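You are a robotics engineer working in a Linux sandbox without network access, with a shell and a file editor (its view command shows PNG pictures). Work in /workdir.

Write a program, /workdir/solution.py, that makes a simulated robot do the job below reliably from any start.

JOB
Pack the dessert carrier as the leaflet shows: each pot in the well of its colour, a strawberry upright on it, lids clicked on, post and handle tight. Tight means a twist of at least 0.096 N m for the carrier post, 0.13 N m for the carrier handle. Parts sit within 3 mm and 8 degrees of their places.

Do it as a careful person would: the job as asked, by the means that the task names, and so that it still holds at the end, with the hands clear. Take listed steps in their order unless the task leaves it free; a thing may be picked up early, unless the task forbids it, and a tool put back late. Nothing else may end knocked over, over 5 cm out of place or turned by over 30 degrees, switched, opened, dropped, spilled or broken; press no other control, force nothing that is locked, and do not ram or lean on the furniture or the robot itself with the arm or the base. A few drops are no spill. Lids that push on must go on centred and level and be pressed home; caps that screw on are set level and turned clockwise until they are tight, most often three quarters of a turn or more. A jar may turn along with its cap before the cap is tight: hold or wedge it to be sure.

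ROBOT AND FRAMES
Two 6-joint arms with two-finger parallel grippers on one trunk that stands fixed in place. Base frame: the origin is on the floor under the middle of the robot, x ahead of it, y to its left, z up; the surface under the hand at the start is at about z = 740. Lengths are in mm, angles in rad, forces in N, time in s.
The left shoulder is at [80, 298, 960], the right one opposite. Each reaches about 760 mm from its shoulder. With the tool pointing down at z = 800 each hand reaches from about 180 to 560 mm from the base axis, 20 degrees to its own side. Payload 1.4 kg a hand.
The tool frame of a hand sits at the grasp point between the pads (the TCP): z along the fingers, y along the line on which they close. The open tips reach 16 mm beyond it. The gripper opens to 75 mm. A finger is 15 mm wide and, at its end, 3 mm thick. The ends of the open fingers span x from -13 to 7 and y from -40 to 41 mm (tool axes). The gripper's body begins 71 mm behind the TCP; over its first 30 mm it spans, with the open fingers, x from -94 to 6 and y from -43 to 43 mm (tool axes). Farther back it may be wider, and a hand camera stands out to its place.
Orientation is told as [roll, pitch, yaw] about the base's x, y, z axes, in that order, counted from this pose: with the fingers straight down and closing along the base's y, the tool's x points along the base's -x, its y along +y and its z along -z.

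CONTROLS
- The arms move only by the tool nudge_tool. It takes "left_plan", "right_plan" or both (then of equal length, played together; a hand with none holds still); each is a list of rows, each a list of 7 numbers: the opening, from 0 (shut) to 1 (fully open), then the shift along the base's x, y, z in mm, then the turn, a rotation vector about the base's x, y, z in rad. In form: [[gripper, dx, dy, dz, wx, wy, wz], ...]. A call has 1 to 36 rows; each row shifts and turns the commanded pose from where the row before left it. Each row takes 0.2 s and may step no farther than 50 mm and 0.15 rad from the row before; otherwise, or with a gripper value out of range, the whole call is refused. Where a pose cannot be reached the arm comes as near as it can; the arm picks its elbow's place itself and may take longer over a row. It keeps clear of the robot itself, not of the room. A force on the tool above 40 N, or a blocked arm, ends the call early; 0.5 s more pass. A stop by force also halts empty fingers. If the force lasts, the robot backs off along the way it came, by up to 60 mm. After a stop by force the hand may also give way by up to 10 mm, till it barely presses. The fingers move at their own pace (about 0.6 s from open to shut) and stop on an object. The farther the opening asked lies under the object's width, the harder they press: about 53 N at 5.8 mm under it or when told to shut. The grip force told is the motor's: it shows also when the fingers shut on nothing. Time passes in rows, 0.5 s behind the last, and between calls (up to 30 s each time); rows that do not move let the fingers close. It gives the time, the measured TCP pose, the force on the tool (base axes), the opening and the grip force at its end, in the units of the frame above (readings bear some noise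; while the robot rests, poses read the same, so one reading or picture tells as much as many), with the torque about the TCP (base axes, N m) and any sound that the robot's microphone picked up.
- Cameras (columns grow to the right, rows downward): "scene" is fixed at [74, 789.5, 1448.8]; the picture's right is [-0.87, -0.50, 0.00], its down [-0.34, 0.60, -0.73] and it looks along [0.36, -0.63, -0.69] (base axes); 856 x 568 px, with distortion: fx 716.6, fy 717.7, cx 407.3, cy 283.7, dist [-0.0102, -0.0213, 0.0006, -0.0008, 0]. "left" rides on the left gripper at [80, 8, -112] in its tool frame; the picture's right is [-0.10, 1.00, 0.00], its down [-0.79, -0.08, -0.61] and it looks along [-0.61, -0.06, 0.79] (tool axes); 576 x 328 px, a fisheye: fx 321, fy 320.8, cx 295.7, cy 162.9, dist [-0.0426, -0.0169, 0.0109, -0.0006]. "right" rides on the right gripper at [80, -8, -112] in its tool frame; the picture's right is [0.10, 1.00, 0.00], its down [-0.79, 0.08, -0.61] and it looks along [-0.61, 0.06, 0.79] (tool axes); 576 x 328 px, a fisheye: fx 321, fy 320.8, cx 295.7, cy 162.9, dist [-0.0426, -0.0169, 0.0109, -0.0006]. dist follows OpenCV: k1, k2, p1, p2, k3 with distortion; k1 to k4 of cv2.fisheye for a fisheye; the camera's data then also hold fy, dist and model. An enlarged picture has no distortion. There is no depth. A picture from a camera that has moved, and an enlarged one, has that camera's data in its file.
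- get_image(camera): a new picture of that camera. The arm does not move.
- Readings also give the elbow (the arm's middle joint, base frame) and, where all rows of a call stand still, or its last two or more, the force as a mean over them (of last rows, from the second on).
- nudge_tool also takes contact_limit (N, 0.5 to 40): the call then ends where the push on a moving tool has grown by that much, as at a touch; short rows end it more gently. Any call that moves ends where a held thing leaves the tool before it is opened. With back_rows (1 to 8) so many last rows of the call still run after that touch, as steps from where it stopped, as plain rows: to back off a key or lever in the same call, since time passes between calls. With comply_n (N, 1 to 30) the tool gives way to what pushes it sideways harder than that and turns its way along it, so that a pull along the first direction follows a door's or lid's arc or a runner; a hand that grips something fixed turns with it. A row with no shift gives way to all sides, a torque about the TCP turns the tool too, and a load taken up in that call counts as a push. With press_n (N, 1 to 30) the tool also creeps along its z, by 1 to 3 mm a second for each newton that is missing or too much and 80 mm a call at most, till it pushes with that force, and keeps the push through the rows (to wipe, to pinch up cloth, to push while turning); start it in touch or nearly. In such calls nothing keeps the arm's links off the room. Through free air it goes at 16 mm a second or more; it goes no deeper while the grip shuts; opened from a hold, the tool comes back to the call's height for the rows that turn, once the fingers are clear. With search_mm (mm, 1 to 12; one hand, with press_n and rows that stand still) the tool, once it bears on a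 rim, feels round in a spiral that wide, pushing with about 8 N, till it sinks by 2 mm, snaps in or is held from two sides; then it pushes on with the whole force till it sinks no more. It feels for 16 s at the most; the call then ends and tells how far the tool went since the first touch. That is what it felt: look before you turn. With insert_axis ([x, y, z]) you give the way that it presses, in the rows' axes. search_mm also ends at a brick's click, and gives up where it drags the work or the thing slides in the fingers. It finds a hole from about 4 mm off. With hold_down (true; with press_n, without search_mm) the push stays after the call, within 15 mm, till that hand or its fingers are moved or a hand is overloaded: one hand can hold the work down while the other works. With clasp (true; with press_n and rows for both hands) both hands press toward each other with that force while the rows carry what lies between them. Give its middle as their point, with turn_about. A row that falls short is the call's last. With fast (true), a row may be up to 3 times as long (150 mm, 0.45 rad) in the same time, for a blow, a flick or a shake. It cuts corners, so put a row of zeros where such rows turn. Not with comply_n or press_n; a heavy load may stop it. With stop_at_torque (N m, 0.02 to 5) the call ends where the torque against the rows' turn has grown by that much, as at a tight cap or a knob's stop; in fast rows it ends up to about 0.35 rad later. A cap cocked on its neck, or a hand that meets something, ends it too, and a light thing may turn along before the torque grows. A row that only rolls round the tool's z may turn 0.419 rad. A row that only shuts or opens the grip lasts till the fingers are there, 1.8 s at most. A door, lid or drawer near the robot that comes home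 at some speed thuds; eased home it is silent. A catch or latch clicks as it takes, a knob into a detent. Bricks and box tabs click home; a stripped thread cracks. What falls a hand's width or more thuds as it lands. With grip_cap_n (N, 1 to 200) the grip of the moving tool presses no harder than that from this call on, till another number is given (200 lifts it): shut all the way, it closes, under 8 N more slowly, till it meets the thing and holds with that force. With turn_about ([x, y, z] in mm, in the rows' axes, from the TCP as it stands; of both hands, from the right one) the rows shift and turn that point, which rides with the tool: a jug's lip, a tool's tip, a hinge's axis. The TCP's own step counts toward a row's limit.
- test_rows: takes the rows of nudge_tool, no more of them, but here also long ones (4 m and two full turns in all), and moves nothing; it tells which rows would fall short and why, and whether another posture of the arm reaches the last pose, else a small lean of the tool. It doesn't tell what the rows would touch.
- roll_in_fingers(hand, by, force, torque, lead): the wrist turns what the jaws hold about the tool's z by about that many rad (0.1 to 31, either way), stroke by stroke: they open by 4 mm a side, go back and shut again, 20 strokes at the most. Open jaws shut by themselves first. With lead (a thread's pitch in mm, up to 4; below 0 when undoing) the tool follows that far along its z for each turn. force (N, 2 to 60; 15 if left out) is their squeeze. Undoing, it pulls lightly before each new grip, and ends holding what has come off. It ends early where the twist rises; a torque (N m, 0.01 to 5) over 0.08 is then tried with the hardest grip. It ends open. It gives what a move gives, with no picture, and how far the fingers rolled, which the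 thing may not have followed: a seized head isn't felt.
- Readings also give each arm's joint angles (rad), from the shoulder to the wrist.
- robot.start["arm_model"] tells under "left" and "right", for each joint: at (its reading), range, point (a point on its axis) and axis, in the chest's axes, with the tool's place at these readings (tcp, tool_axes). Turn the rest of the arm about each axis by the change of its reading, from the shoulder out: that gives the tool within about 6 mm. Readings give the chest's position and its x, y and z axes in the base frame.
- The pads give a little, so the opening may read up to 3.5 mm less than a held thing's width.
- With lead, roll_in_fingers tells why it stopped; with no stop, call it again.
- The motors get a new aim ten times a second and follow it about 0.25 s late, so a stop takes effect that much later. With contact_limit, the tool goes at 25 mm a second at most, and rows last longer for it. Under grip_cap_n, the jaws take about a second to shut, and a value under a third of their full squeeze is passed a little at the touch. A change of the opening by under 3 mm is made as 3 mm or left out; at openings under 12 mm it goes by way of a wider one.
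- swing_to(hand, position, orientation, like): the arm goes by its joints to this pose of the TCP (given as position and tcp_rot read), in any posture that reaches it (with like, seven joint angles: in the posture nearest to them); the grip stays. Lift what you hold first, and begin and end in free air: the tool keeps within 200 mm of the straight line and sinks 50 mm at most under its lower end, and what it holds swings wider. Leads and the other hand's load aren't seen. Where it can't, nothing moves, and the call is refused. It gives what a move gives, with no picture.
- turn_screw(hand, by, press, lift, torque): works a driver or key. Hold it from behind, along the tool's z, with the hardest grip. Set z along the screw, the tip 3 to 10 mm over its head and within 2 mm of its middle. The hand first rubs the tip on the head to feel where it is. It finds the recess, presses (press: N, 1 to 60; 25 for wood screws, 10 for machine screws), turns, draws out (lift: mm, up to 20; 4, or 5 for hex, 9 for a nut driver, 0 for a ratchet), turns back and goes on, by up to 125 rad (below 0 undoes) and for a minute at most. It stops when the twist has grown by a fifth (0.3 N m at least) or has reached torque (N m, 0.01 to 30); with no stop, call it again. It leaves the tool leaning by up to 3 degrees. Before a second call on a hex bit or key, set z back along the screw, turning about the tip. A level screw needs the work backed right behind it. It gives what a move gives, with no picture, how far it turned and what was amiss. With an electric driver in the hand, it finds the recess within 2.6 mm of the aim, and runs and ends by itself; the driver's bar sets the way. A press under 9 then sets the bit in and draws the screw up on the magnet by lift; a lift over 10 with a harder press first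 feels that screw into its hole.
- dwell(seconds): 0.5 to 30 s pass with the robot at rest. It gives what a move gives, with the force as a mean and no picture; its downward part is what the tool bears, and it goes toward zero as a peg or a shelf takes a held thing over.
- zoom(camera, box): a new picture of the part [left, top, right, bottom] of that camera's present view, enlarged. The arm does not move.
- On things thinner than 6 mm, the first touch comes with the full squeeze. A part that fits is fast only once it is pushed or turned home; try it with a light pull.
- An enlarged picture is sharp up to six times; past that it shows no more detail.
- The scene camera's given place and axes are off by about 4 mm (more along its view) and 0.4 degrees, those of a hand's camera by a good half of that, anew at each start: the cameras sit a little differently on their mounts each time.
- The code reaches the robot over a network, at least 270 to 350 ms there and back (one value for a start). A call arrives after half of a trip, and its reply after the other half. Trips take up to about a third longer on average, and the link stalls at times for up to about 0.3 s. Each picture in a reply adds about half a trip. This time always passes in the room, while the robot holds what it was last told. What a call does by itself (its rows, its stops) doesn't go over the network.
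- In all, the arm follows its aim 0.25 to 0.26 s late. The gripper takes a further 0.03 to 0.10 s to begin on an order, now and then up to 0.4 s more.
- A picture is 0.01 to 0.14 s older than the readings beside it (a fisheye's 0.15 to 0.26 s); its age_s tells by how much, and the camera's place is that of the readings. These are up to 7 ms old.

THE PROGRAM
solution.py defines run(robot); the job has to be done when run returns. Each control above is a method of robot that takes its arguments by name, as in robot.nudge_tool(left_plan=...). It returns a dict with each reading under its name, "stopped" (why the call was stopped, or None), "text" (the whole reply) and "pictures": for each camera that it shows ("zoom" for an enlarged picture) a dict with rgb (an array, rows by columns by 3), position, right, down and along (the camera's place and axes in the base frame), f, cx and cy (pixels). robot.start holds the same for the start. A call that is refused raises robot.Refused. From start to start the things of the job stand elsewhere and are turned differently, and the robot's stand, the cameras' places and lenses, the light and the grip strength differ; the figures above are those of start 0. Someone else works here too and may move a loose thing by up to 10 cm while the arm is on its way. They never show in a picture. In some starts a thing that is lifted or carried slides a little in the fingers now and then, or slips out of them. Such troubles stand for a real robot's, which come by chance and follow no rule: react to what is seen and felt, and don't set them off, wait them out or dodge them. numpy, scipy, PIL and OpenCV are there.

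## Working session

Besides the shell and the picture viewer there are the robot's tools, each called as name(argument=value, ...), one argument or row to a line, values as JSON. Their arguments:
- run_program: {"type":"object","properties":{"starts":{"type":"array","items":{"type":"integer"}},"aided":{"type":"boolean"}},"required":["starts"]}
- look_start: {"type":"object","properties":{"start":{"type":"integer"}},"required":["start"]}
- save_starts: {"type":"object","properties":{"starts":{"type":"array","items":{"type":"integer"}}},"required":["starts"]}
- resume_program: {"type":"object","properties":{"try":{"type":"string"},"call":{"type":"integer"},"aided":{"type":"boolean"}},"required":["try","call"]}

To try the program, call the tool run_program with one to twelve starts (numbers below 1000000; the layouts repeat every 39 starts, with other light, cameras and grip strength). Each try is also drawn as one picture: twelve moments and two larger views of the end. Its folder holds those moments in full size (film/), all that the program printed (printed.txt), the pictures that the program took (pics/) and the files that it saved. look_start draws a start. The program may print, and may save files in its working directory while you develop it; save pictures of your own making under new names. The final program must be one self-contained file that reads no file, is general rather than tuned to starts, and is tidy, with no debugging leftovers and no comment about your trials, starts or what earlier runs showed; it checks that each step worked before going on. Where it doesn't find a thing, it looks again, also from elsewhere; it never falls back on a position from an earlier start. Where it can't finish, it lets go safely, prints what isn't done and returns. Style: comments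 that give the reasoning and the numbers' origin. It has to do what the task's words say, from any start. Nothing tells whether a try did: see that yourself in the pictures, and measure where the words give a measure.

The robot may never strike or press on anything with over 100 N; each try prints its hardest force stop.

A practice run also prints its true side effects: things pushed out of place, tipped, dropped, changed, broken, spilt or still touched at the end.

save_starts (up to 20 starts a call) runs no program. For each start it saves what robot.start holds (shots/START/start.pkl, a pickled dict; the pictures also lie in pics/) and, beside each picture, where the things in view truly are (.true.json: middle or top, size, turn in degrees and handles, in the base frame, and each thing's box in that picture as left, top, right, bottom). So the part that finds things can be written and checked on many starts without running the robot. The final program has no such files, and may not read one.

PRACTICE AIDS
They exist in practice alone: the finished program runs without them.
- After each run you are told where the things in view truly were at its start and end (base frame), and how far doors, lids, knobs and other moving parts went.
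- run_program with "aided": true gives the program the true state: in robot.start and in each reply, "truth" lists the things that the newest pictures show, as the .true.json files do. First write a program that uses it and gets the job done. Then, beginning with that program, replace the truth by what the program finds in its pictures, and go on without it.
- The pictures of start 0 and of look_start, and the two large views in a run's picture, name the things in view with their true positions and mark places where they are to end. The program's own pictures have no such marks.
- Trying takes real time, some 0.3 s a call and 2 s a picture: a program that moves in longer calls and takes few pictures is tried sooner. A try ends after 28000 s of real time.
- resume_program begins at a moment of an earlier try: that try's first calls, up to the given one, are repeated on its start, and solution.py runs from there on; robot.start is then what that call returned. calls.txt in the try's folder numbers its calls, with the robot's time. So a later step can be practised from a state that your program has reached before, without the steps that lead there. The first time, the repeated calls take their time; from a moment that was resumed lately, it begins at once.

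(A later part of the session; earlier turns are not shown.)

View /workdir/v/a.png

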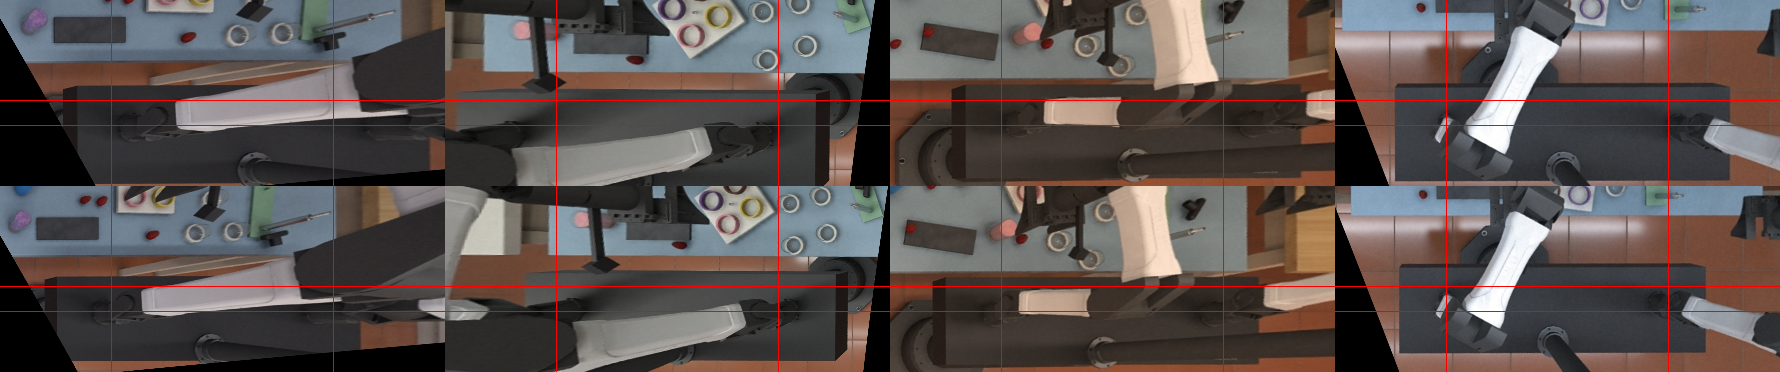

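```bash
cd /workdir && ls && wc -l src/*.py && cat src/a_geom.py src/b_vision.py
```

```text
__pycache__
an1.py
an2.py
col1.py
dev.py
dv.py
ex1.py
ex2.py
ex3.py
ex4.py
ex5.py
fit0.py
kin.py
layouts.py
log_tail.py
m1.py
m2.py
m3.py
mk.sh
pics
plot.py
runs
shots
solution.py
src
start0
t1.py
t2.py
t_cal.py
t_det.py
t_fing.py
t_fing2.py
t_fing3.py
t_fing4.py
t_fit.py
t_k.py
t_n.py
t_shape.py
tools_sheet.py
v
   78 src/a_geom.py
  272 src/b_vision.py
  312 src/c_arm.py
  156 src/d_things.py
   32 src/e_world.py
  850 total
import itertools

import cv2
import numpy as np
from scipy.ndimage import gaussian_filter1d, map_coordinates
from scipy.optimize import least_squares
from scipy.spatial.transform import Rotation

TABLE = 740.0
UP = np.array([0.0, 0.0, 1.0])
DOWN_AXES = np.diag([-1.0, 1.0, -1.0])  # tool axes at roll = pitch = yaw = 0


# ------------------------------------------------------------------ geometry

def rot(vector):
    return cv2.Rodrigues(np.asarray(vector, float))[0]


def rotvec(matrix):
    return Rotation.from_matrix(matrix).as_rotvec()


def pose(position=(0, 0, 0), axes=None):
    out = np.eye(4)
    out[:3, 3] = position
    if axes is not None:
        out[:3, :3] = axes
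    return out


def inv(frame):
    return pose(-frame[:3, :3].T @ frame[:3, 3], frame[:3, :3].T)


def apply(frame, points):
    return np.asarray(points, float) @ frame[:3, :3].T + frame[:3, 3]


def nudged(frame, step):
    """The frame shifted by step[:3] and turned by step[3:] about its own origin, in outer axes."""
    return pose(frame[:3, 3] + step[:3], rot(step[3:]) @ frame[:3, :3])


def shifted(frame, shift):
    return pose(frame[:3, 3] + shift, frame[:3, :3])


def gap(frame, origin):
    """The step that takes origin to frame."""
    return np.r_[frame[:3, 3] - origin[:3, 3], rotvec(frame[:3, :3] @ origin[:3, :3].T)]


def upright(x, y, z=TABLE, yaw=0.0):
    return pose((x, y, z), rot(yaw * UP))


def yaw_of(frame):
    return np.arctan2(frame[1, 0], frame[0, 0])


def hand_axes(yaw, lean=0.0):
    """Tool axes: yaw about the vertical; lean > 0 points the fingers away from the camera."""
    return rot(yaw * UP) @ rot([0, -lean, 0]) @ DOWN_AXES


def wrap(angle, period=2 * np.pi):
    return (angle + period / 2) % period - period / 2


def norm(vector):
    return np.linalg.norm(vector, axis=-1)


def heading(angle):
    return np.array([np.cos(angle), np.sin(angle), 0.0])


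# -------------------------------------------------------------------- colour

# Colours relative to the table top's, which cancels each camera's cast and exposure:
# (log R/G, log B/G, least and greatest log brightness, spread of the first two).
PALETTE = {
    "table": [(0.0, 0.0, -0.55, 0.2, 0.035)],
    "white": [(0.19, -0.15, -0.15, 0.5, 0.04)],
    "black": [(0.18, -0.11, -2.2, -0.75, 0.06)],
    "grey": [(0.15, -0.07, -0.75, -0.35, 0.04)],
    "yellow": [(0.24, -0.72, -0.55, 0.25, 0.06), (0.22, -0.52, -0.35, 0.25, 0.055)],
    "pink": [(0.48, -0.04, -0.4, 0.3, 0.05), (0.60, 0.0, -0.5, 0.1, 0.05), (0.38, -0.04, -0.3, 0.25, 0.04)],
    "purple": [(0.28, 0.18, -0.55, 0.1, 0.06), (0.42, 0.38, -0.8, -0.1, 0.07)],
    "brown": [(0.36, -0.23, -0.75, -0.2, 0.06), (0.56, -0.36, -1.3, -0.45, 0.07)],
    "red": [(1.2, -0.12, -1.6, -0.6, 0.17)],
    "blue": [(-0.48, 0.29, -0.9, -0.1, 0.09)],
    "wood": [(0.34, -0.48, -0.4, 0.15, 0.04)],
    "green": [(-0.06, -0.29, -0.4, 0.15, 0.045)],
    "floor": [(0.68, -0.38, -0.45, 0.1, 0.06)],
}
FLAVOURS = ("yellow", "pink", "purple", "brown")
DARK = 8.0  # added before taking logarithms, so that the grain in dark pixels stays small


def log_colour(rgb, table):
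    level = np.log(rgb + DARK) - np.log(table + DARK)
    return np.stack([level[..., 0] - level[..., 1], level[..., 2] - level[..., 1], level.mean(-1)])


class View:
    """A picture with its lens, its colour classes and the camera's pose (x right, y down, z along)."""

    def __init__(self, picture, frame):
        self.picture, self.frame = picture, frame
        self.rgb = picture["rgb"].astype(np.float32)
        self.height, self.width = self.rgb.shape[:2]
        self.hidden = np.zeros((self.height, self.width), np.uint8)
        self.classes, self.grids, self.table = {}, {}, None

    def pixels(self, points):
        """Where points, given in the camera's frame, appear."""
        lens, (x, y, z) = self.picture, np.moveaxis(points, -1, 0)
        k = lens.get("dist")
        if lens.get("model") == "fisheye":
            radius = np.maximum(np.hypot(x, y), 1e-9)
            angle = np.minimum(np.arctan2(radius, z), 1.5)
            scale = angle * np.polyval([k[3], k[2], k[1], k[0], 1], angle ** 2) / radius
            u, v = x * scale, y * scale
        else:
            u, v = x / np.maximum(z, 1), y / np.maximum(z, 1)
            if k is not None:
                r2 = np.minimum(u * u + v * v, 1.5)
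                scale = np.polyval([k[4], k[1], k[0], 1], r2)
                u, v = (u * scale + 2 * k[2] * u * v + k[3] * (r2 + 2 * u * u),
                        v * scale + 2 * k[3] * u * v + k[2] * (r2 + 2 * v * v))
        return np.stack([lens["cx"] + lens["f"] * u, lens["cy"] + lens.get("fy", lens["f"]) * v], -1)

    def project(self, points):
        return self.pixels(apply(inv(self.frame), points))

    def visible(self, uv):
        u, v = np.moveaxis(np.rint(uv).astype(int), -1, 0)
        inside = (u >= 2) & (v >= 2) & (u < self.width - 2) & (v < self.height - 2)
        return inside & (self.hidden[v.clip(0, self.height - 1), u.clip(0, self.width - 1)] == 0)

    def sample(self, image, uv):
        return map_coordinates(image, [uv[..., 1], uv[..., 0]], order=1, mode="nearest")

    def classify(self, table=None):
        """Find the table's colour (near an earlier one, if given) and share each pixel among the classes."""
        smooth = cv2.GaussianBlur(self.rgb, (0, 0), 0.6)
        few = smooth[::3, ::3][self.hidden[::3, ::3] == 0]
        if table is None:  # the table is the commonest colour that is bluer than it is red
            blue = few[(few[:, 2] > 1.06 * few[:, 0]) & (few[:, 2] < 1.8 * few[:, 0]) & (few[:, 1] > few[:, 0])
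                       & (few[:, 1] > 60)]
            table = np.median(blue if len(blue) > 50 else few, axis=0)
        for spread in (0.08, 0.05):
            u, v, level = log_colour(few, table)
            same = few[(np.hypot(u, v) < spread) & (abs(level) < 0.5)]
            if len(same) > 400:
                same = same[same[:, 1] >= np.percentile(same[:, 1], 25)]  # without the shadows
                table = np.median(same, axis=0)
        self.table, self.colour = table, log_colour(smooth, table).astype(np.float32)
        scores = {}
        for name, kinds in PALETTE.items():
            best = np.full(self.hidden.shape, 1e3, np.float32)
            for u, v, low, high, spread in kinds:
                shades = [(u, v, low, high)]
                for level in np.arange(high, low, -0.1):  # bright shades are clipped in overexposed pictures
                    rgb = (table + DARK) * np.exp(np.array([u, 0, v]) - (u + v) / 3 + level) - DARK
                    if rgb.max() > 255 and (rgb.min() < 215 or name in ("table", "white")):
                        clipped = log_colour(np.minimum(rgb, 255), table)
                        shades.append((*clipped, clipped[2]))
                for a, b, low, high in np.float32(shades):
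                    outside = self.colour[2] - self.colour[2].clip(low, high)
                    best = np.minimum(best, ((self.colour[0] - a) ** 2 + (self.colour[1] - b) ** 2)
                                      / np.float32(spread ** 2) + outside ** 2 * 100)
            scores[name] = 1 / (1 + best / 4) ** 4
        total = sum(scores.values()) + 1e-4
        self.classes = {name: score / total for name, score in scores.items()}
        return self

    def share(self, names):
        if names not in self.classes:
            self.classes[names] = sum(self.classes[name] for name in names)
        return self.classes[names]


# ------------------------------------------------------------------ outlines

RING = np.linspace(0, 2 * np.pi, 72, endpoint=False)


def lathe(profile, at=(0, 0, 0)):
    """Points on the circles (radius, height) of a turned shape."""
    return np.vstack([np.c_[r * np.cos(RING), r * np.sin(RING), np.full(len(RING), z)] for r, z in profile]) + at


def rounded_box(half, radius, at):
    arc = np.linspace(0, np.pi / 2, 4)
    corner = np.array([[np.cos(a) * np.cos(b), np.cos(a) * np.sin(b), np.sin(a)] for a in arc for b in arc])
    corner = corner * radius + np.array(half) - radius
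    return np.vstack([corner * sign for sign in itertools.product((1, -1), repeat=3)]) + at


def seen_from(eye, points, target):
    """Pinhole picture of points from eye, looking at target; its axes are right-handed like a camera's."""
    along = (target - eye) / norm(target - eye)
    right = np.cross([0.31, 0.9, 0.13], along)
    right /= norm(right)
    rays = points - eye
    flat = np.c_[rays @ right, rays @ np.cross(along, right)]
    return (1000 * flat / np.maximum(rays @ along, 1)[:, None]).astype(np.float32)


def within(polygon, points, margin=0.0):
    """Which points lie inside a convex polygon, or less than margin outside it."""
    hull = cv2.convexHull(polygon)[:, 0]
    edge = np.roll(hull, -1, axis=0) - hull
    normal = np.c_[edge[:, 1], -edge[:, 0]] / np.maximum(norm(edge), 1e-9)[:, None]
    return ((points @ normal.T - (hull * normal).sum(1)) < margin).all(1)


class Body:
    """A convex piece of a thing; its silhouette has the colours `inside` on one side, `outside` on the other.

    Where it is `faint`, a mere step in shade counts as an edge too, if less.
    """

    def __init__(self, points, inside=None, outside=None, count=60, faint=False):
        self.points, self.inside, self.outside, self.count, self.faint = points, inside, outside, count, faint

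    def outline(self, eye):
        """Points on the silhouette and directions along it (clockwise in the picture)."""
        flat = seen_from(eye, self.points, self.points.mean(0))
        first = cv2.convexHull(flat, returnPoints=False)[:, 0]
        second = np.roll(first, -1)
        length = norm(flat[second] - flat[first])
        ends = np.cumsum(length)
        marks = (np.arange(self.count) + 0.5) * ends[-1] / self.count
        k = np.searchsorted(ends, marks)
        step = self.points[second[k]] - self.points[first[k]]
        return self.points[second[k]] - step * ((ends[k] - marks) / length[k])[:, None], step

    def covers(self, eye, points, margin=8.0):
        target = self.points.mean(0)
        return within(seen_from(eye, self.points, target), seen_from(eye, points, target), margin)


class Hole(Body):
    """What shows through a stack of circles; `inside` is the colour seen through them."""

    def outline(self, eye):
        circles = self.points.reshape(-1, len(RING), 3)
        flat = seen_from(eye, self.points, self.points.mean(0)).reshape(len(circles), -1, 2)
        points, steps = [], []
        for k, circle in enumerate(circles):
            keep = np.arange(len(RING)) % max(1, len(RING) // self.count) == 0
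            for other in set(range(len(circles))) - {k}:
                keep &= within(flat[other], flat[k])
            turn = np.sign(cv2.contourArea(flat[k], oriented=True))
            points.append(circle[keep])
            steps.append(turn * (np.roll(circle, -1, axis=0) - np.roll(circle, 1, axis=0))[keep])
        return np.vstack(points), np.vstack(steps)


def find_edges(view, uv, normal, body, reach):
    """Along each outward normal: the offset of the step between the body's colours, and how clear it is."""
    pace = 0.5 if reach < 10 else 1.0
    side = int(round(2.0 / pace))
    offsets = np.arange(-reach - 3, reach + 3 + pace / 2, pace)
    line = uv[:, None] + normal[:, None] * offsets[None, :, None]
    along = normal[:, None, ::-1] * [-1, 1]
    lines = np.stack([line - along, line, line + along])
    inner = view.sample(view.share(body.inside), lines).mean(0) if body.inside else None
    outer = view.sample(view.share(body.outside), lines).mean(0) if body.outside else None
    inner, outer = 1 - outer if inner is None else inner, 1 - inner if outer is None else outer
    if body.faint:
        inner, outer = (inner, np.maximum(outer, 0.4)) if body.inside else (np.maximum(inner, 0.4), outer)
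    step = np.roll(inner, side, axis=1) * np.roll(outer, -side, axis=1)
    colours = np.stack([view.sample(view.rgb[..., c], lines).mean(0) for c in range(3)], -1)
    change = gaussian_filter1d(colours, 0.6 / pace, axis=1, order=1) / pace
    slope = norm(change) / view.table.mean()
    score = step * np.minimum(slope, 0.08) * np.exp(-0.5 * (offsets / reach) ** 2) * (abs(offsets) <= reach)
    row, k = np.arange(len(uv)), score.argmax(1).clip(3, len(offsets) - 4)
    clear = step[row, k] * (slope[row, k] > 0.02)
    # The edge lies where the colour changes fastest from the one side's to the other's.
    far = (k + 2 * side).clip(0, len(offsets) - 1), (k - 2 * side).clip(0, len(offsets) - 1)
    rate = (change * (colours[row, far[0]] - colours[row, far[1]])[:, None]).sum(-1)
    for _ in range(side + 1):
        k = (k + np.argmax([rate[row, k - 1], rate[row, k], rate[row, k + 1]], axis=0) - 1).clip(1, len(offsets) - 2)
    before, peak, after = rate[row, k - 1], rate[row, k], rate[row, k + 1]
    found = offsets[k] + pace * np.clip(0.5 * (before - after) / np.minimum(before - 2 * peak + after, -1e-6), -1, 1)
    return found, clear * view.visible(uv + normal * found[:, None])


class Fit:
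    """Moves a model until its outlines lie on the pictures' edges.

    place(x) lists (view, the thing's pose in the camera's frame, bodies, screens); screens are
    bodies in the thing's frame that hide what lies behind them. x stays near `start` within `spread`.
    """

    def __init__(self, place, start, spread, reaches=(10, 5, 3, 2), first=None):
        self.place, start, spread = place, np.array(start, float), np.array(spread, float)
        self.x = start.copy() if first is None else np.array(first, float)
        self.support, self.count, self.cover = 0.0, 0, np.diag(spread ** 2)
        for reach in reaches:
            self.measure(reach)
            if sum(len(seen[1]) for seen in self.seen) < 6:
                self.support, self.count = 0.0, 0
                return
            clear = np.concatenate([seen[4] for seen in self.seen])
            for scale in (reach / 2, reach / 4, max(0.5, reach / 6)):
                miss = self.misses(self.x)
                slopes = np.stack([(self.misses(self.x + 1e-3 * d) - miss) * 1e3 for d in np.diag(spread)], 1)
                # Neighbouring edge points err alike, so each counts as if it were good to 1.5 px only.
                weight = clear / (1 + (miss / scale) ** 2) ** 2 / 1.5 ** 2
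                normal = slopes.T * weight @ slopes + np.eye(len(spread))
                self.x -= spread * np.linalg.solve(normal, slopes.T @ (weight * miss) + (self.x - start) / spread)
        self.cover = np.linalg.inv(normal) * np.outer(spread, spread)
        self.count = int((abs(self.misses(self.x)) < 1.3).sum())
        self.support = self.count / max(self.expected, 1)

    def measure(self, reach):
        self.seen, self.expected = [], 0
        for index, (view, frame, bodies, screens) in enumerate(self.place(self.x)):
            eye = inv(frame)[:3, 3]
            for body in bodies:
                points, steps = body.outline(eye)
                if not len(points):
                    continue
                uv = view.pixels(apply(frame, points))
                along = view.pixels(apply(frame, points + 0.01 * steps / norm(steps)[:, None])) - uv
                normal = along[:, ::-1] * [1, -1] / np.maximum(norm(along), 1e-9)[:, None]
                keep = view.visible(uv)
                for screen in screens:
                    if screen is not body:
                        keep &= ~screen.covers(eye, points)
                self.expected += keep.sum()
                if keep.any():
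                    points, uv, normal = points[keep], uv[keep], normal[keep]
                    found, clear = find_edges(view, uv, normal, body, reach)
                    good = clear > 0.25
                    self.seen.append((index, points[good], (uv + normal * found[:, None])[good], normal[good],
                                      clear[good]))

    def misses(self, x):
        placed = self.place(x)
        return np.concatenate([((placed[i][0].pixels(apply(placed[i][1], points)) - uv) * normal).sum(1)
                               for i, points, uv, normal, _ in self.seen])
```

```bash
cd /workdir && cat src/c_arm.py
```

```text
# ---------------------------------------------------------------------- arms

# Link lengths as robot.start["arm_model"] gives them, with all joints at zero.
SHOULDER_OUT, UPPER_ARM, FOREARM, ELBOW_KINK, WRIST = 20.0, 264.0, 252.24, 0.2402, 74.0
TCP_FROM_WRIST = np.array([44.0, 0.0, 166.3])
JOINTS = [0, 1, 3, 4, 5, 6]  # of the seven readings; the third is fixed
YAW, SHOULDER, ELBOW, PITCH, SWING, ROLL = range(6)
STIFFNESS = np.array([80.0, 80.0, 80.0, 10.0, 10.0, 10.0])  # N m/rad, from the sag under a known load
OPEN = 75.0

# The true hand is not where it is read. Its error is modelled by joint offsets, joint sag per N m
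# and a shift and tilt of the arm's foot; these are their expected sizes.
ERROR_SPREAD = np.array([0.04] * 6 + [0.004, 0.004, 0.012, 0.012] + [3.0] * 3 + [0.012] * 3)

# Friction leaves a joint behind its command by (1, load, way, way * |load|) times these, in rad.
LAG_GUESS = 1e-3 * np.array([[0, 0, 6, 0], [0, 0, 10, 1.6], [2, 0, 11, 0], [0, 0, 10, 0], [0, 0, 10, 0], [0, 0, 9, 0]])
LAG_SPREAD = 1e-3 * np.array([[1, 1, 2, 1], [4, 0.6, 4, 0.5], [4, 0.6, 4, 0.5], [3, 3, 4, 3], [3, 3, 4, 3], [2, 1, 4, 1]])


class Trouble(Exception):
    """A step did not work."""


def turns(axis, angles):
    return Rotation.from_rotvec(np.outer(np.ravel(angles), np.eye(3)[axis])).as_matrix().reshape(*np.shape(angles), 3, 3)


def finger(width, side):
    """The corners of a finger's tip, middle and root sections (x from, x to, thickness, z), from its silhouette."""
    sections = ((-4.6, 6.9, 2.9, 15.7), (-26, 6.5, 7.8, -10.5), (-46, 7, 22, -45), (-62, 7, 26, -50), (-66, 7, 26, -66))
    return np.array([[(x, side * (width / 2 + y), z) for x in (back, front) for y in (0.15, thick)]
                     for back, front, thick, z in sections])


def hand_screens(width):
    """What the hand hides from its own camera."""
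    pieces = [Body(np.vstack(finger(width, side)[k:k + n]), ("black", "grey"), count=40)
              for side in (1, -1) for k, n in ((0, 2), (1, 2), (2, 3))]
    return pieces + [Body(rounded_box((51, 56, 20), 1, (-42, 0, -81)), None)]


class Arm:
    """One arm: its kinematics, its calibration and moves that make up for joint friction."""

    def __init__(self, robot, name):
        self.robot, self.name, self.side = robot, name, 1 if name == "right" else -1
        model = robot.start["arm_model"][name]
        self.limits = np.array(model["range"])[JOINTS] + [0.04, -0.04]
        self.limits[ELBOW, 0] = 0.55  # short of the straight arm, where small steps need great joint moves
        self.root = np.array([*model["point"][0][:2], robot.start["chest position"][2]])
        self.errors, self.sightings = np.zeros(len(ERROR_SPREAD)), []
        self.lags, self.lag_model = [[] for _ in JOINTS], LAG_GUESS.copy()
        self.read(robot.start)
        self.command, self.way = self.q.copy(), np.zeros(6)
        self.opening, self.table, self.held = min(self.width, OPEN), None, None
        self.mount = inv(self.forward(self.q)) @ camera_pose(robot.start["pictures"][name])

    # -- kinematics

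    def forward(self, q):
        """The tool's pose for joint angles, as the robot reckons it."""
        q = np.moveaxis(np.asarray(q, float), -1, 0)
        upper, fore, pitch = q[1], q[1] + q[2] - ELBOW_KINK, q[1] + q[2] + q[3]
        out = SHOULDER_OUT + UPPER_ARM * np.sin(upper) + FOREARM * np.sin(fore) + WRIST * np.sin(pitch)
        up = UPPER_ARM * np.cos(upper) + FOREARM * np.cos(fore) + WRIST * np.cos(pitch)
        yaw = self.side * q[0]
        frame = np.zeros((*np.shape(out), 4, 4))
        frame[..., :3, :3] = (turns(2, yaw) @ turns(1, pitch) @ turns(0, self.side * (q[4] - np.pi / 2))
                              @ turns(2, self.side * q[5]))
        wrist = self.root + np.stack([out * np.cos(yaw), out * np.sin(yaw), up], -1)
        frame[..., :3, 3], frame[..., 3, 3] = wrist + frame[..., :3, :3] @ TCP_FROM_WRIST, 1
        return frame

    def wrist_angles(self, yaw, axes):
        local = turns(2, -yaw) @ axes
        return (np.arctan2(-local[..., 0, 2], -local[..., 2, 2]) + np.pi,
                np.pi / 2 - self.side * np.arcsin(local[..., 1, 2].clip(-1, 1)),
                self.side * np.arctan2(local[..., 1, 0], local[..., 1, 1]))

    def backward(self, frame):
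        x, y, z = np.moveaxis(frame[..., :3, 3] - frame[..., :3, :3] @ TCP_FROM_WRIST - self.root, -1, 0)
        yaw = np.arctan2(y, x)
        pitch, swing, roll = self.wrist_angles(yaw, frame[..., :3, :3])
        out, up = np.hypot(x, y) - SHOULDER_OUT - WRIST * np.sin(pitch), z - WRIST * np.cos(pitch)
        bend = np.arccos(np.clip((out ** 2 + up ** 2 - UPPER_ARM ** 2 - FOREARM ** 2) / (2 * UPPER_ARM * FOREARM), -1, 1))
        upper = np.arctan2(out, up) - np.arctan2(FOREARM * np.sin(bend), UPPER_ARM + FOREARM * np.cos(bend))
        return np.stack([self.side * yaw, upper, bend + ELBOW_KINK, pitch - upper - bend - ELBOW_KINK, swing, roll], -1)

    @staticmethod
    def loads(q):
        """Rough gravity torques (N m) on the joints, for links of about a kilogram each."""
        q = np.moveaxis(np.asarray(q, float), -1, 0)
        pitch = q[1] + q[2] + q[3]
        hand = np.sin(pitch) * (1.0 + 0.6 * np.sin(q[4]))
        elbow = 5.2 * np.sin(q[1] + q[2] - ELBOW_KINK) + hand
        return np.stack([0 * hand, 8.5 * np.sin(q[1]) + elbow, elbow, hand, 0.6 * np.cos(pitch) * np.cos(q[4]), 0 * hand], -1)

    def bends(self, q, errors):
        return errors[:6] + self.loads(q) * np.r_[0, errors[6:10], 0]

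    def foot(self, errors):
        return nudged(pose(self.root), errors[10:]) @ pose(-self.root)

    def tool(self, q=None, errors=None):
        """Where the tool truly is."""
        q, errors = self.q if q is None else q, self.errors if errors is None else errors
        return self.foot(errors) @ self.forward(q + self.bends(q, errors))

    def solve(self, frame):
        """The joint readings at which the tool truly is at frame."""
        true = self.backward(inv(self.foot(self.errors)) @ frame)
        return true - self.bends(true - self.bends(true, self.errors), self.errors)

    def room(self, q):
        """How far the joints are from their limits; negative where a pose is out of reach."""
        return np.minimum(q - self.limits[:, 0], self.limits[:, 1] - q).min(-1)

    def slopes(self, q, point=(0, 0, 0), model=None):
        """Shift of a point of the tool, and the tool's turn, per rad of each joint."""
        frames = (model or self.tool)(q + 1e-5 * np.vstack([np.zeros(6), np.eye(6)])) @ pose(point)
        return np.stack([gap(frame, frames[0]) for frame in frames[1:]], 1) / 1e-5

    # -- readings and rows

    def read(self, reply):
        """Blend the joint readings (good to 0.8 mrad) with the tool's (0.2 mm, 0.5 mrad)."""
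        q = np.array(reply[self.name + "_joint angles"])[JOINTS]
        frame = pose(reply[self.name + "_position"],
                     Rotation.from_euler("xyz", reply[self.name + "_tcp_rot"]).as_matrix() @ DOWN_AXES)
        weight = np.array([4e-3] * 3 + [1.6] * 3)
        slopes = self.slopes(q, model=self.forward) * weight[:, None]
        self.q = q + np.linalg.solve(slopes.T @ slopes + np.eye(6), slopes.T @ (gap(frame, self.forward(q)) * weight))
        self.width, self.squeeze = reply[self.name + "_width"], reply[self.name + "_gripper_force"]
        self.force, self.torque = np.array(reply[self.name + "_force"]), np.array(reply[self.name + "_torque"])
        self.reply = reply

    def send(self, commands, still=2, **options):
        """Command a series of joint angles, one to a row; False if the robot stopped early."""
        rows, last = [], self.forward(self.command)
        for frame in self.forward(commands):
            step = gap(frame, last)
            parts = int(max(norm(step[:3]) / 49.5, norm(step[3:]) / 0.149)) + 1
            rows += [step / parts] * parts
            last = frame
        rows = [[self.opening / OPEN, *map(float, row)] for row in rows + [np.zeros(6)] * still]
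        for first in range(0, len(rows), 36):
            self.read(self.robot.nudge_tool(**{self.name + "_plan": rows[first:first + 36]}, **options))
            if self.reply["stopped"]:
                self.resync()
                return False
        self.command = np.array(commands[-1])
        return True

    def resync(self):
        """After a stop the robot's commanded pose is unknown: give it a known one, where the arm is."""
        reply = self.reply
        self.command, self.way = self.q.copy(), np.zeros(6)
        frame = self.forward(self.q)
        angles = Rotation.from_matrix(frame[:3, :3] @ DOWN_AXES).as_euler("xyz")
        try:
            self.read(self.robot.swing_to(hand=self.name, position=frame[:3, 3].tolist(), orientation=angles.tolist(),
                                          like=list(reply[self.name + "_joint angles"])))
        except self.robot.Refused:
            pass
        self.reply = reply

    # -- friction

    def lag_terms(self, q, way):
        load = self.loads(q)
        return np.stack([np.ones(6), load, way, way * abs(load)], -1)

    def lag(self, q, way):
        return (self.lag_terms(q, way) * self.lag_model).sum(1)

    def learn_lag(self, moved):
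        """Refit the friction of the joints that have just slid to rest in free air."""
        terms = self.lag_terms(self.q, self.way)
        for k in np.flatnonzero(moved):
            lag = self.command[k] - self.q[k]
            if abs(lag - terms[k] @ self.lag_model[k]) < 0.025:
                self.lags[k] = self.lags[k][-40:] + [np.r_[terms[k] * LAG_SPREAD[k], lag - terms[k] @ LAG_GUESS[k]]]
                data = np.array(self.lags[k]) / 0.003
                change = np.linalg.solve(data[:, :4].T @ data[:, :4] + np.eye(4), data[:, :4].T @ data[:, 4])
                self.lag_model[k] = LAG_GUESS[k] + change * LAG_SPREAD[k]

    def follow(self, path, free=True, extra=0.0, **options):
        """Go through joint angles, each joint's command leading it by its friction, plus `extra`."""
        commands, reached, slid = [], self.q.copy(), np.zeros(6)
        for q, more in zip(path, np.broadcast_to(extra, np.shape(path))):
            moves = abs(q - reached) > 5e-4
            way = np.where(moves, np.sign(q - reached), self.way)
            slid = np.where(way == self.way, slid, 0) + abs(q - reached) * moves
            self.way, reached = way, np.where(moves, q, reached)
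            # A joint that is to stay is commanded to the middle of its friction, where it sticks best.
            commands.append(reached + self.lag(reached, way * (slid > 0)) + more)
        done = self.send(np.array(commands), **options)
        if done and free:
            self.learn_lag(slid > 0.012)
        return done

    def glide(self, path, speed=46.0, **options):
        """Follow a line of joint angles at up to `speed` mm a row, easing in and out."""
        path = np.vstack([self.q, path])
        frames = self.forward(path)
        turn = Rotation.from_matrix(frames[1:, :3, :3] @ frames[:-1, :3, :3].transpose(0, 2, 1)).magnitude()
        rows = np.r_[0, np.cumsum(np.maximum(norm(np.diff(frames[:, :3, 3], axis=0)) / speed, turn / 0.135) + 1e-9)]
        count = np.arange(int(rows[-1]) + 3)
        marks = np.cumsum(np.minimum(np.minimum((count + 1) / 2, (len(count) - count) ** 1.5 / 6), 1))
        marks *= rows[-1] / marks[-1]
        return self.follow(np.stack([np.interp(marks, rows, angle) for angle in path.T], 1), **options)

    # -- moves

    def line(self, start, end):
        """Joint angles along a straight line between two poses of the tool."""
        step = gap(end, start)
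        shares = np.linspace(0, 1, int(max(norm(step[:3]) / 8, norm(step[3:]) / 0.05)) + 2)[1:]
        return self.solve(np.array([nudged(start, share * step) for share in shares]))

    def sweep(self, start, end):
        """Joint angles from one posture to another, with the hand kept level in between."""
        shares = np.linspace(0, 1, int(abs(end - start).max() / 0.04) + 2)[1:, None]
        path = start + shares * (end - start)
        axes = self.forward(path)[:, :3, :3]
        up = np.einsum("nij,nj->ni", axes, (1 - shares) * self.forward(start)[2, :3] + shares * axes[-1, 2])
        axes = Rotation.from_rotvec(np.cross(up / norm(up)[:, None], UP)).as_matrix() @ axes
        pitch, swing, roll = self.wrist_angles(self.side * path[:, YAW], axes)
        path[:, PITCH:] = np.c_[pitch - path[:, SHOULDER] - path[:, ELBOW], swing, roll]
        return path.clip(*(self.limits + [-0.03, 0.03]).T)

    def nearest(self, target, point=(0, 0, 0), tilt=0.02, height=0.3):
        """Joint angles that bring a point of the tool to its place at the target pose, moving few joints.

        The wrist's joints stop more exactly than the great ones, so they do the work as long as the
        tool's attitude stays within `tilt` and the point's height within `height`.
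        """
        goal, weight = target @ pose(point), np.array([1, 1, 0.3 / height, 5, 5, 5])
        for joints in ([PITCH, SWING], [PITCH, SWING, ROLL], [SHOULDER, PITCH, SWING], [SHOULDER, PITCH, SWING, ROLL],
                       [YAW, SHOULDER, PITCH, SWING, ROLL], [SHOULDER, ELBOW, PITCH, SWING, ROLL]):
            q = self.q.copy()
            for _ in range(3):
                miss = gap(goal, self.tool(q) @ pose(point))
                q[joints] += np.linalg.lstsq(self.slopes(q, point)[:, joints] * weight[:, None], miss * weight, rcond=None)[0]
            miss = gap(goal, self.tool(q) @ pose(point))
            if (norm(miss[:2]) < 0.3 and abs(miss[2]) < height and norm(miss[3:5]) < tilt and abs(miss[5]) < 0.04
                    and self.room(q) > -0.03):
                return q
        return self.solve(target)

    def settle(self, target, point=(0, 0, 0), within=0.8, tilt=0.02, height=2.5, tries=4):
        """Correct the pose until the point is within so many mm of its place; gives the remaining miss."""
        for left in range(tries, -1, -1):
            miss = gap(target @ pose(point), self.tool() @ pose(point))
            if left == 0 or (norm(miss[:2]) < within and abs(miss[2]) < height + 0.5 and norm(miss[3:5]) < 1.3 * tilt
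                             and abs(miss[5]) < 0.06):
                return miss
            self.glide([self.nearest(target, point, tilt, height)], 8)

    def grip(self, opening, force=200.0):
        """Move the fingers, pressing with no more than `force`."""
        self.opening = float(np.clip(opening, 0, OPEN))
        self.send([self.command], still=0, grip_cap_n=force)
        for _ in range(6):
            before = self.width
            if abs(self.width - self.opening) < 2:
                break
            self.send([self.command], still=0)
            if abs(self.width - before) < 0.5 and self.squeeze > 0.3 * min(force, 10):
                break

    def rest(self):
        """Take the friction's lead out of the command, so that nothing pulls on what the hand touches."""
        self.way = np.zeros(6)
        return self.send([self.q + self.lag(self.q, self.way)], still=0)

    # -- the camera

    def look(self):
        picture = self.robot.get_image(camera=self.name)["pictures"][self.name]
        view = View(picture, self.tool() @ self.mount)
        view.arm, view.q, view.opening = self, self.q.copy(), self.width
        self.mask(view)
        self.table = view.classify(self.table).table
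        return view

    def mask(self, view):
        view.hidden[:] = 0
        for body in hand_screens(view.opening):
            outline = view.pixels(apply(inv(self.mount), body.outline(self.mount[:3, 3])[0]))
            cv2.fillPoly(view.hidden, [np.rint(outline).astype(np.int32)], 1)
        view.hidden = cv2.dilate(view.hidden, np.ones((7, 7), np.uint8))

    def calibrate_mount(self, views):
        """Find where the camera sits on the hand from the outline of the open fingers."""
        screens = hand_screens(OPEN)
        edges, rest = [screens[k] for k in (0, 1, 3, 4)], Body(rounded_box((60, 80, 25), 1, (-50, 0, -67)), None)
        for view in views:
            view.hidden[:] = 0
        fit = Fit(lambda x: [(view, inv(nudged(self.mount, x)), edges, edges + [rest]) for view in views],
                  np.zeros(6), [2.5] * 3 + [0.003] * 3, (12, 6, 3, 2))
        if fit.support > 0.5:
            self.mount = nudged(self.mount, fit.x)
        for view in views:
            self.mask(view)


def camera_pose(picture):
    return pose(picture["position"],
                Rotation.from_matrix(np.array([picture["right"], picture["down"], picture["along"]]).T).as_matrix())
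```

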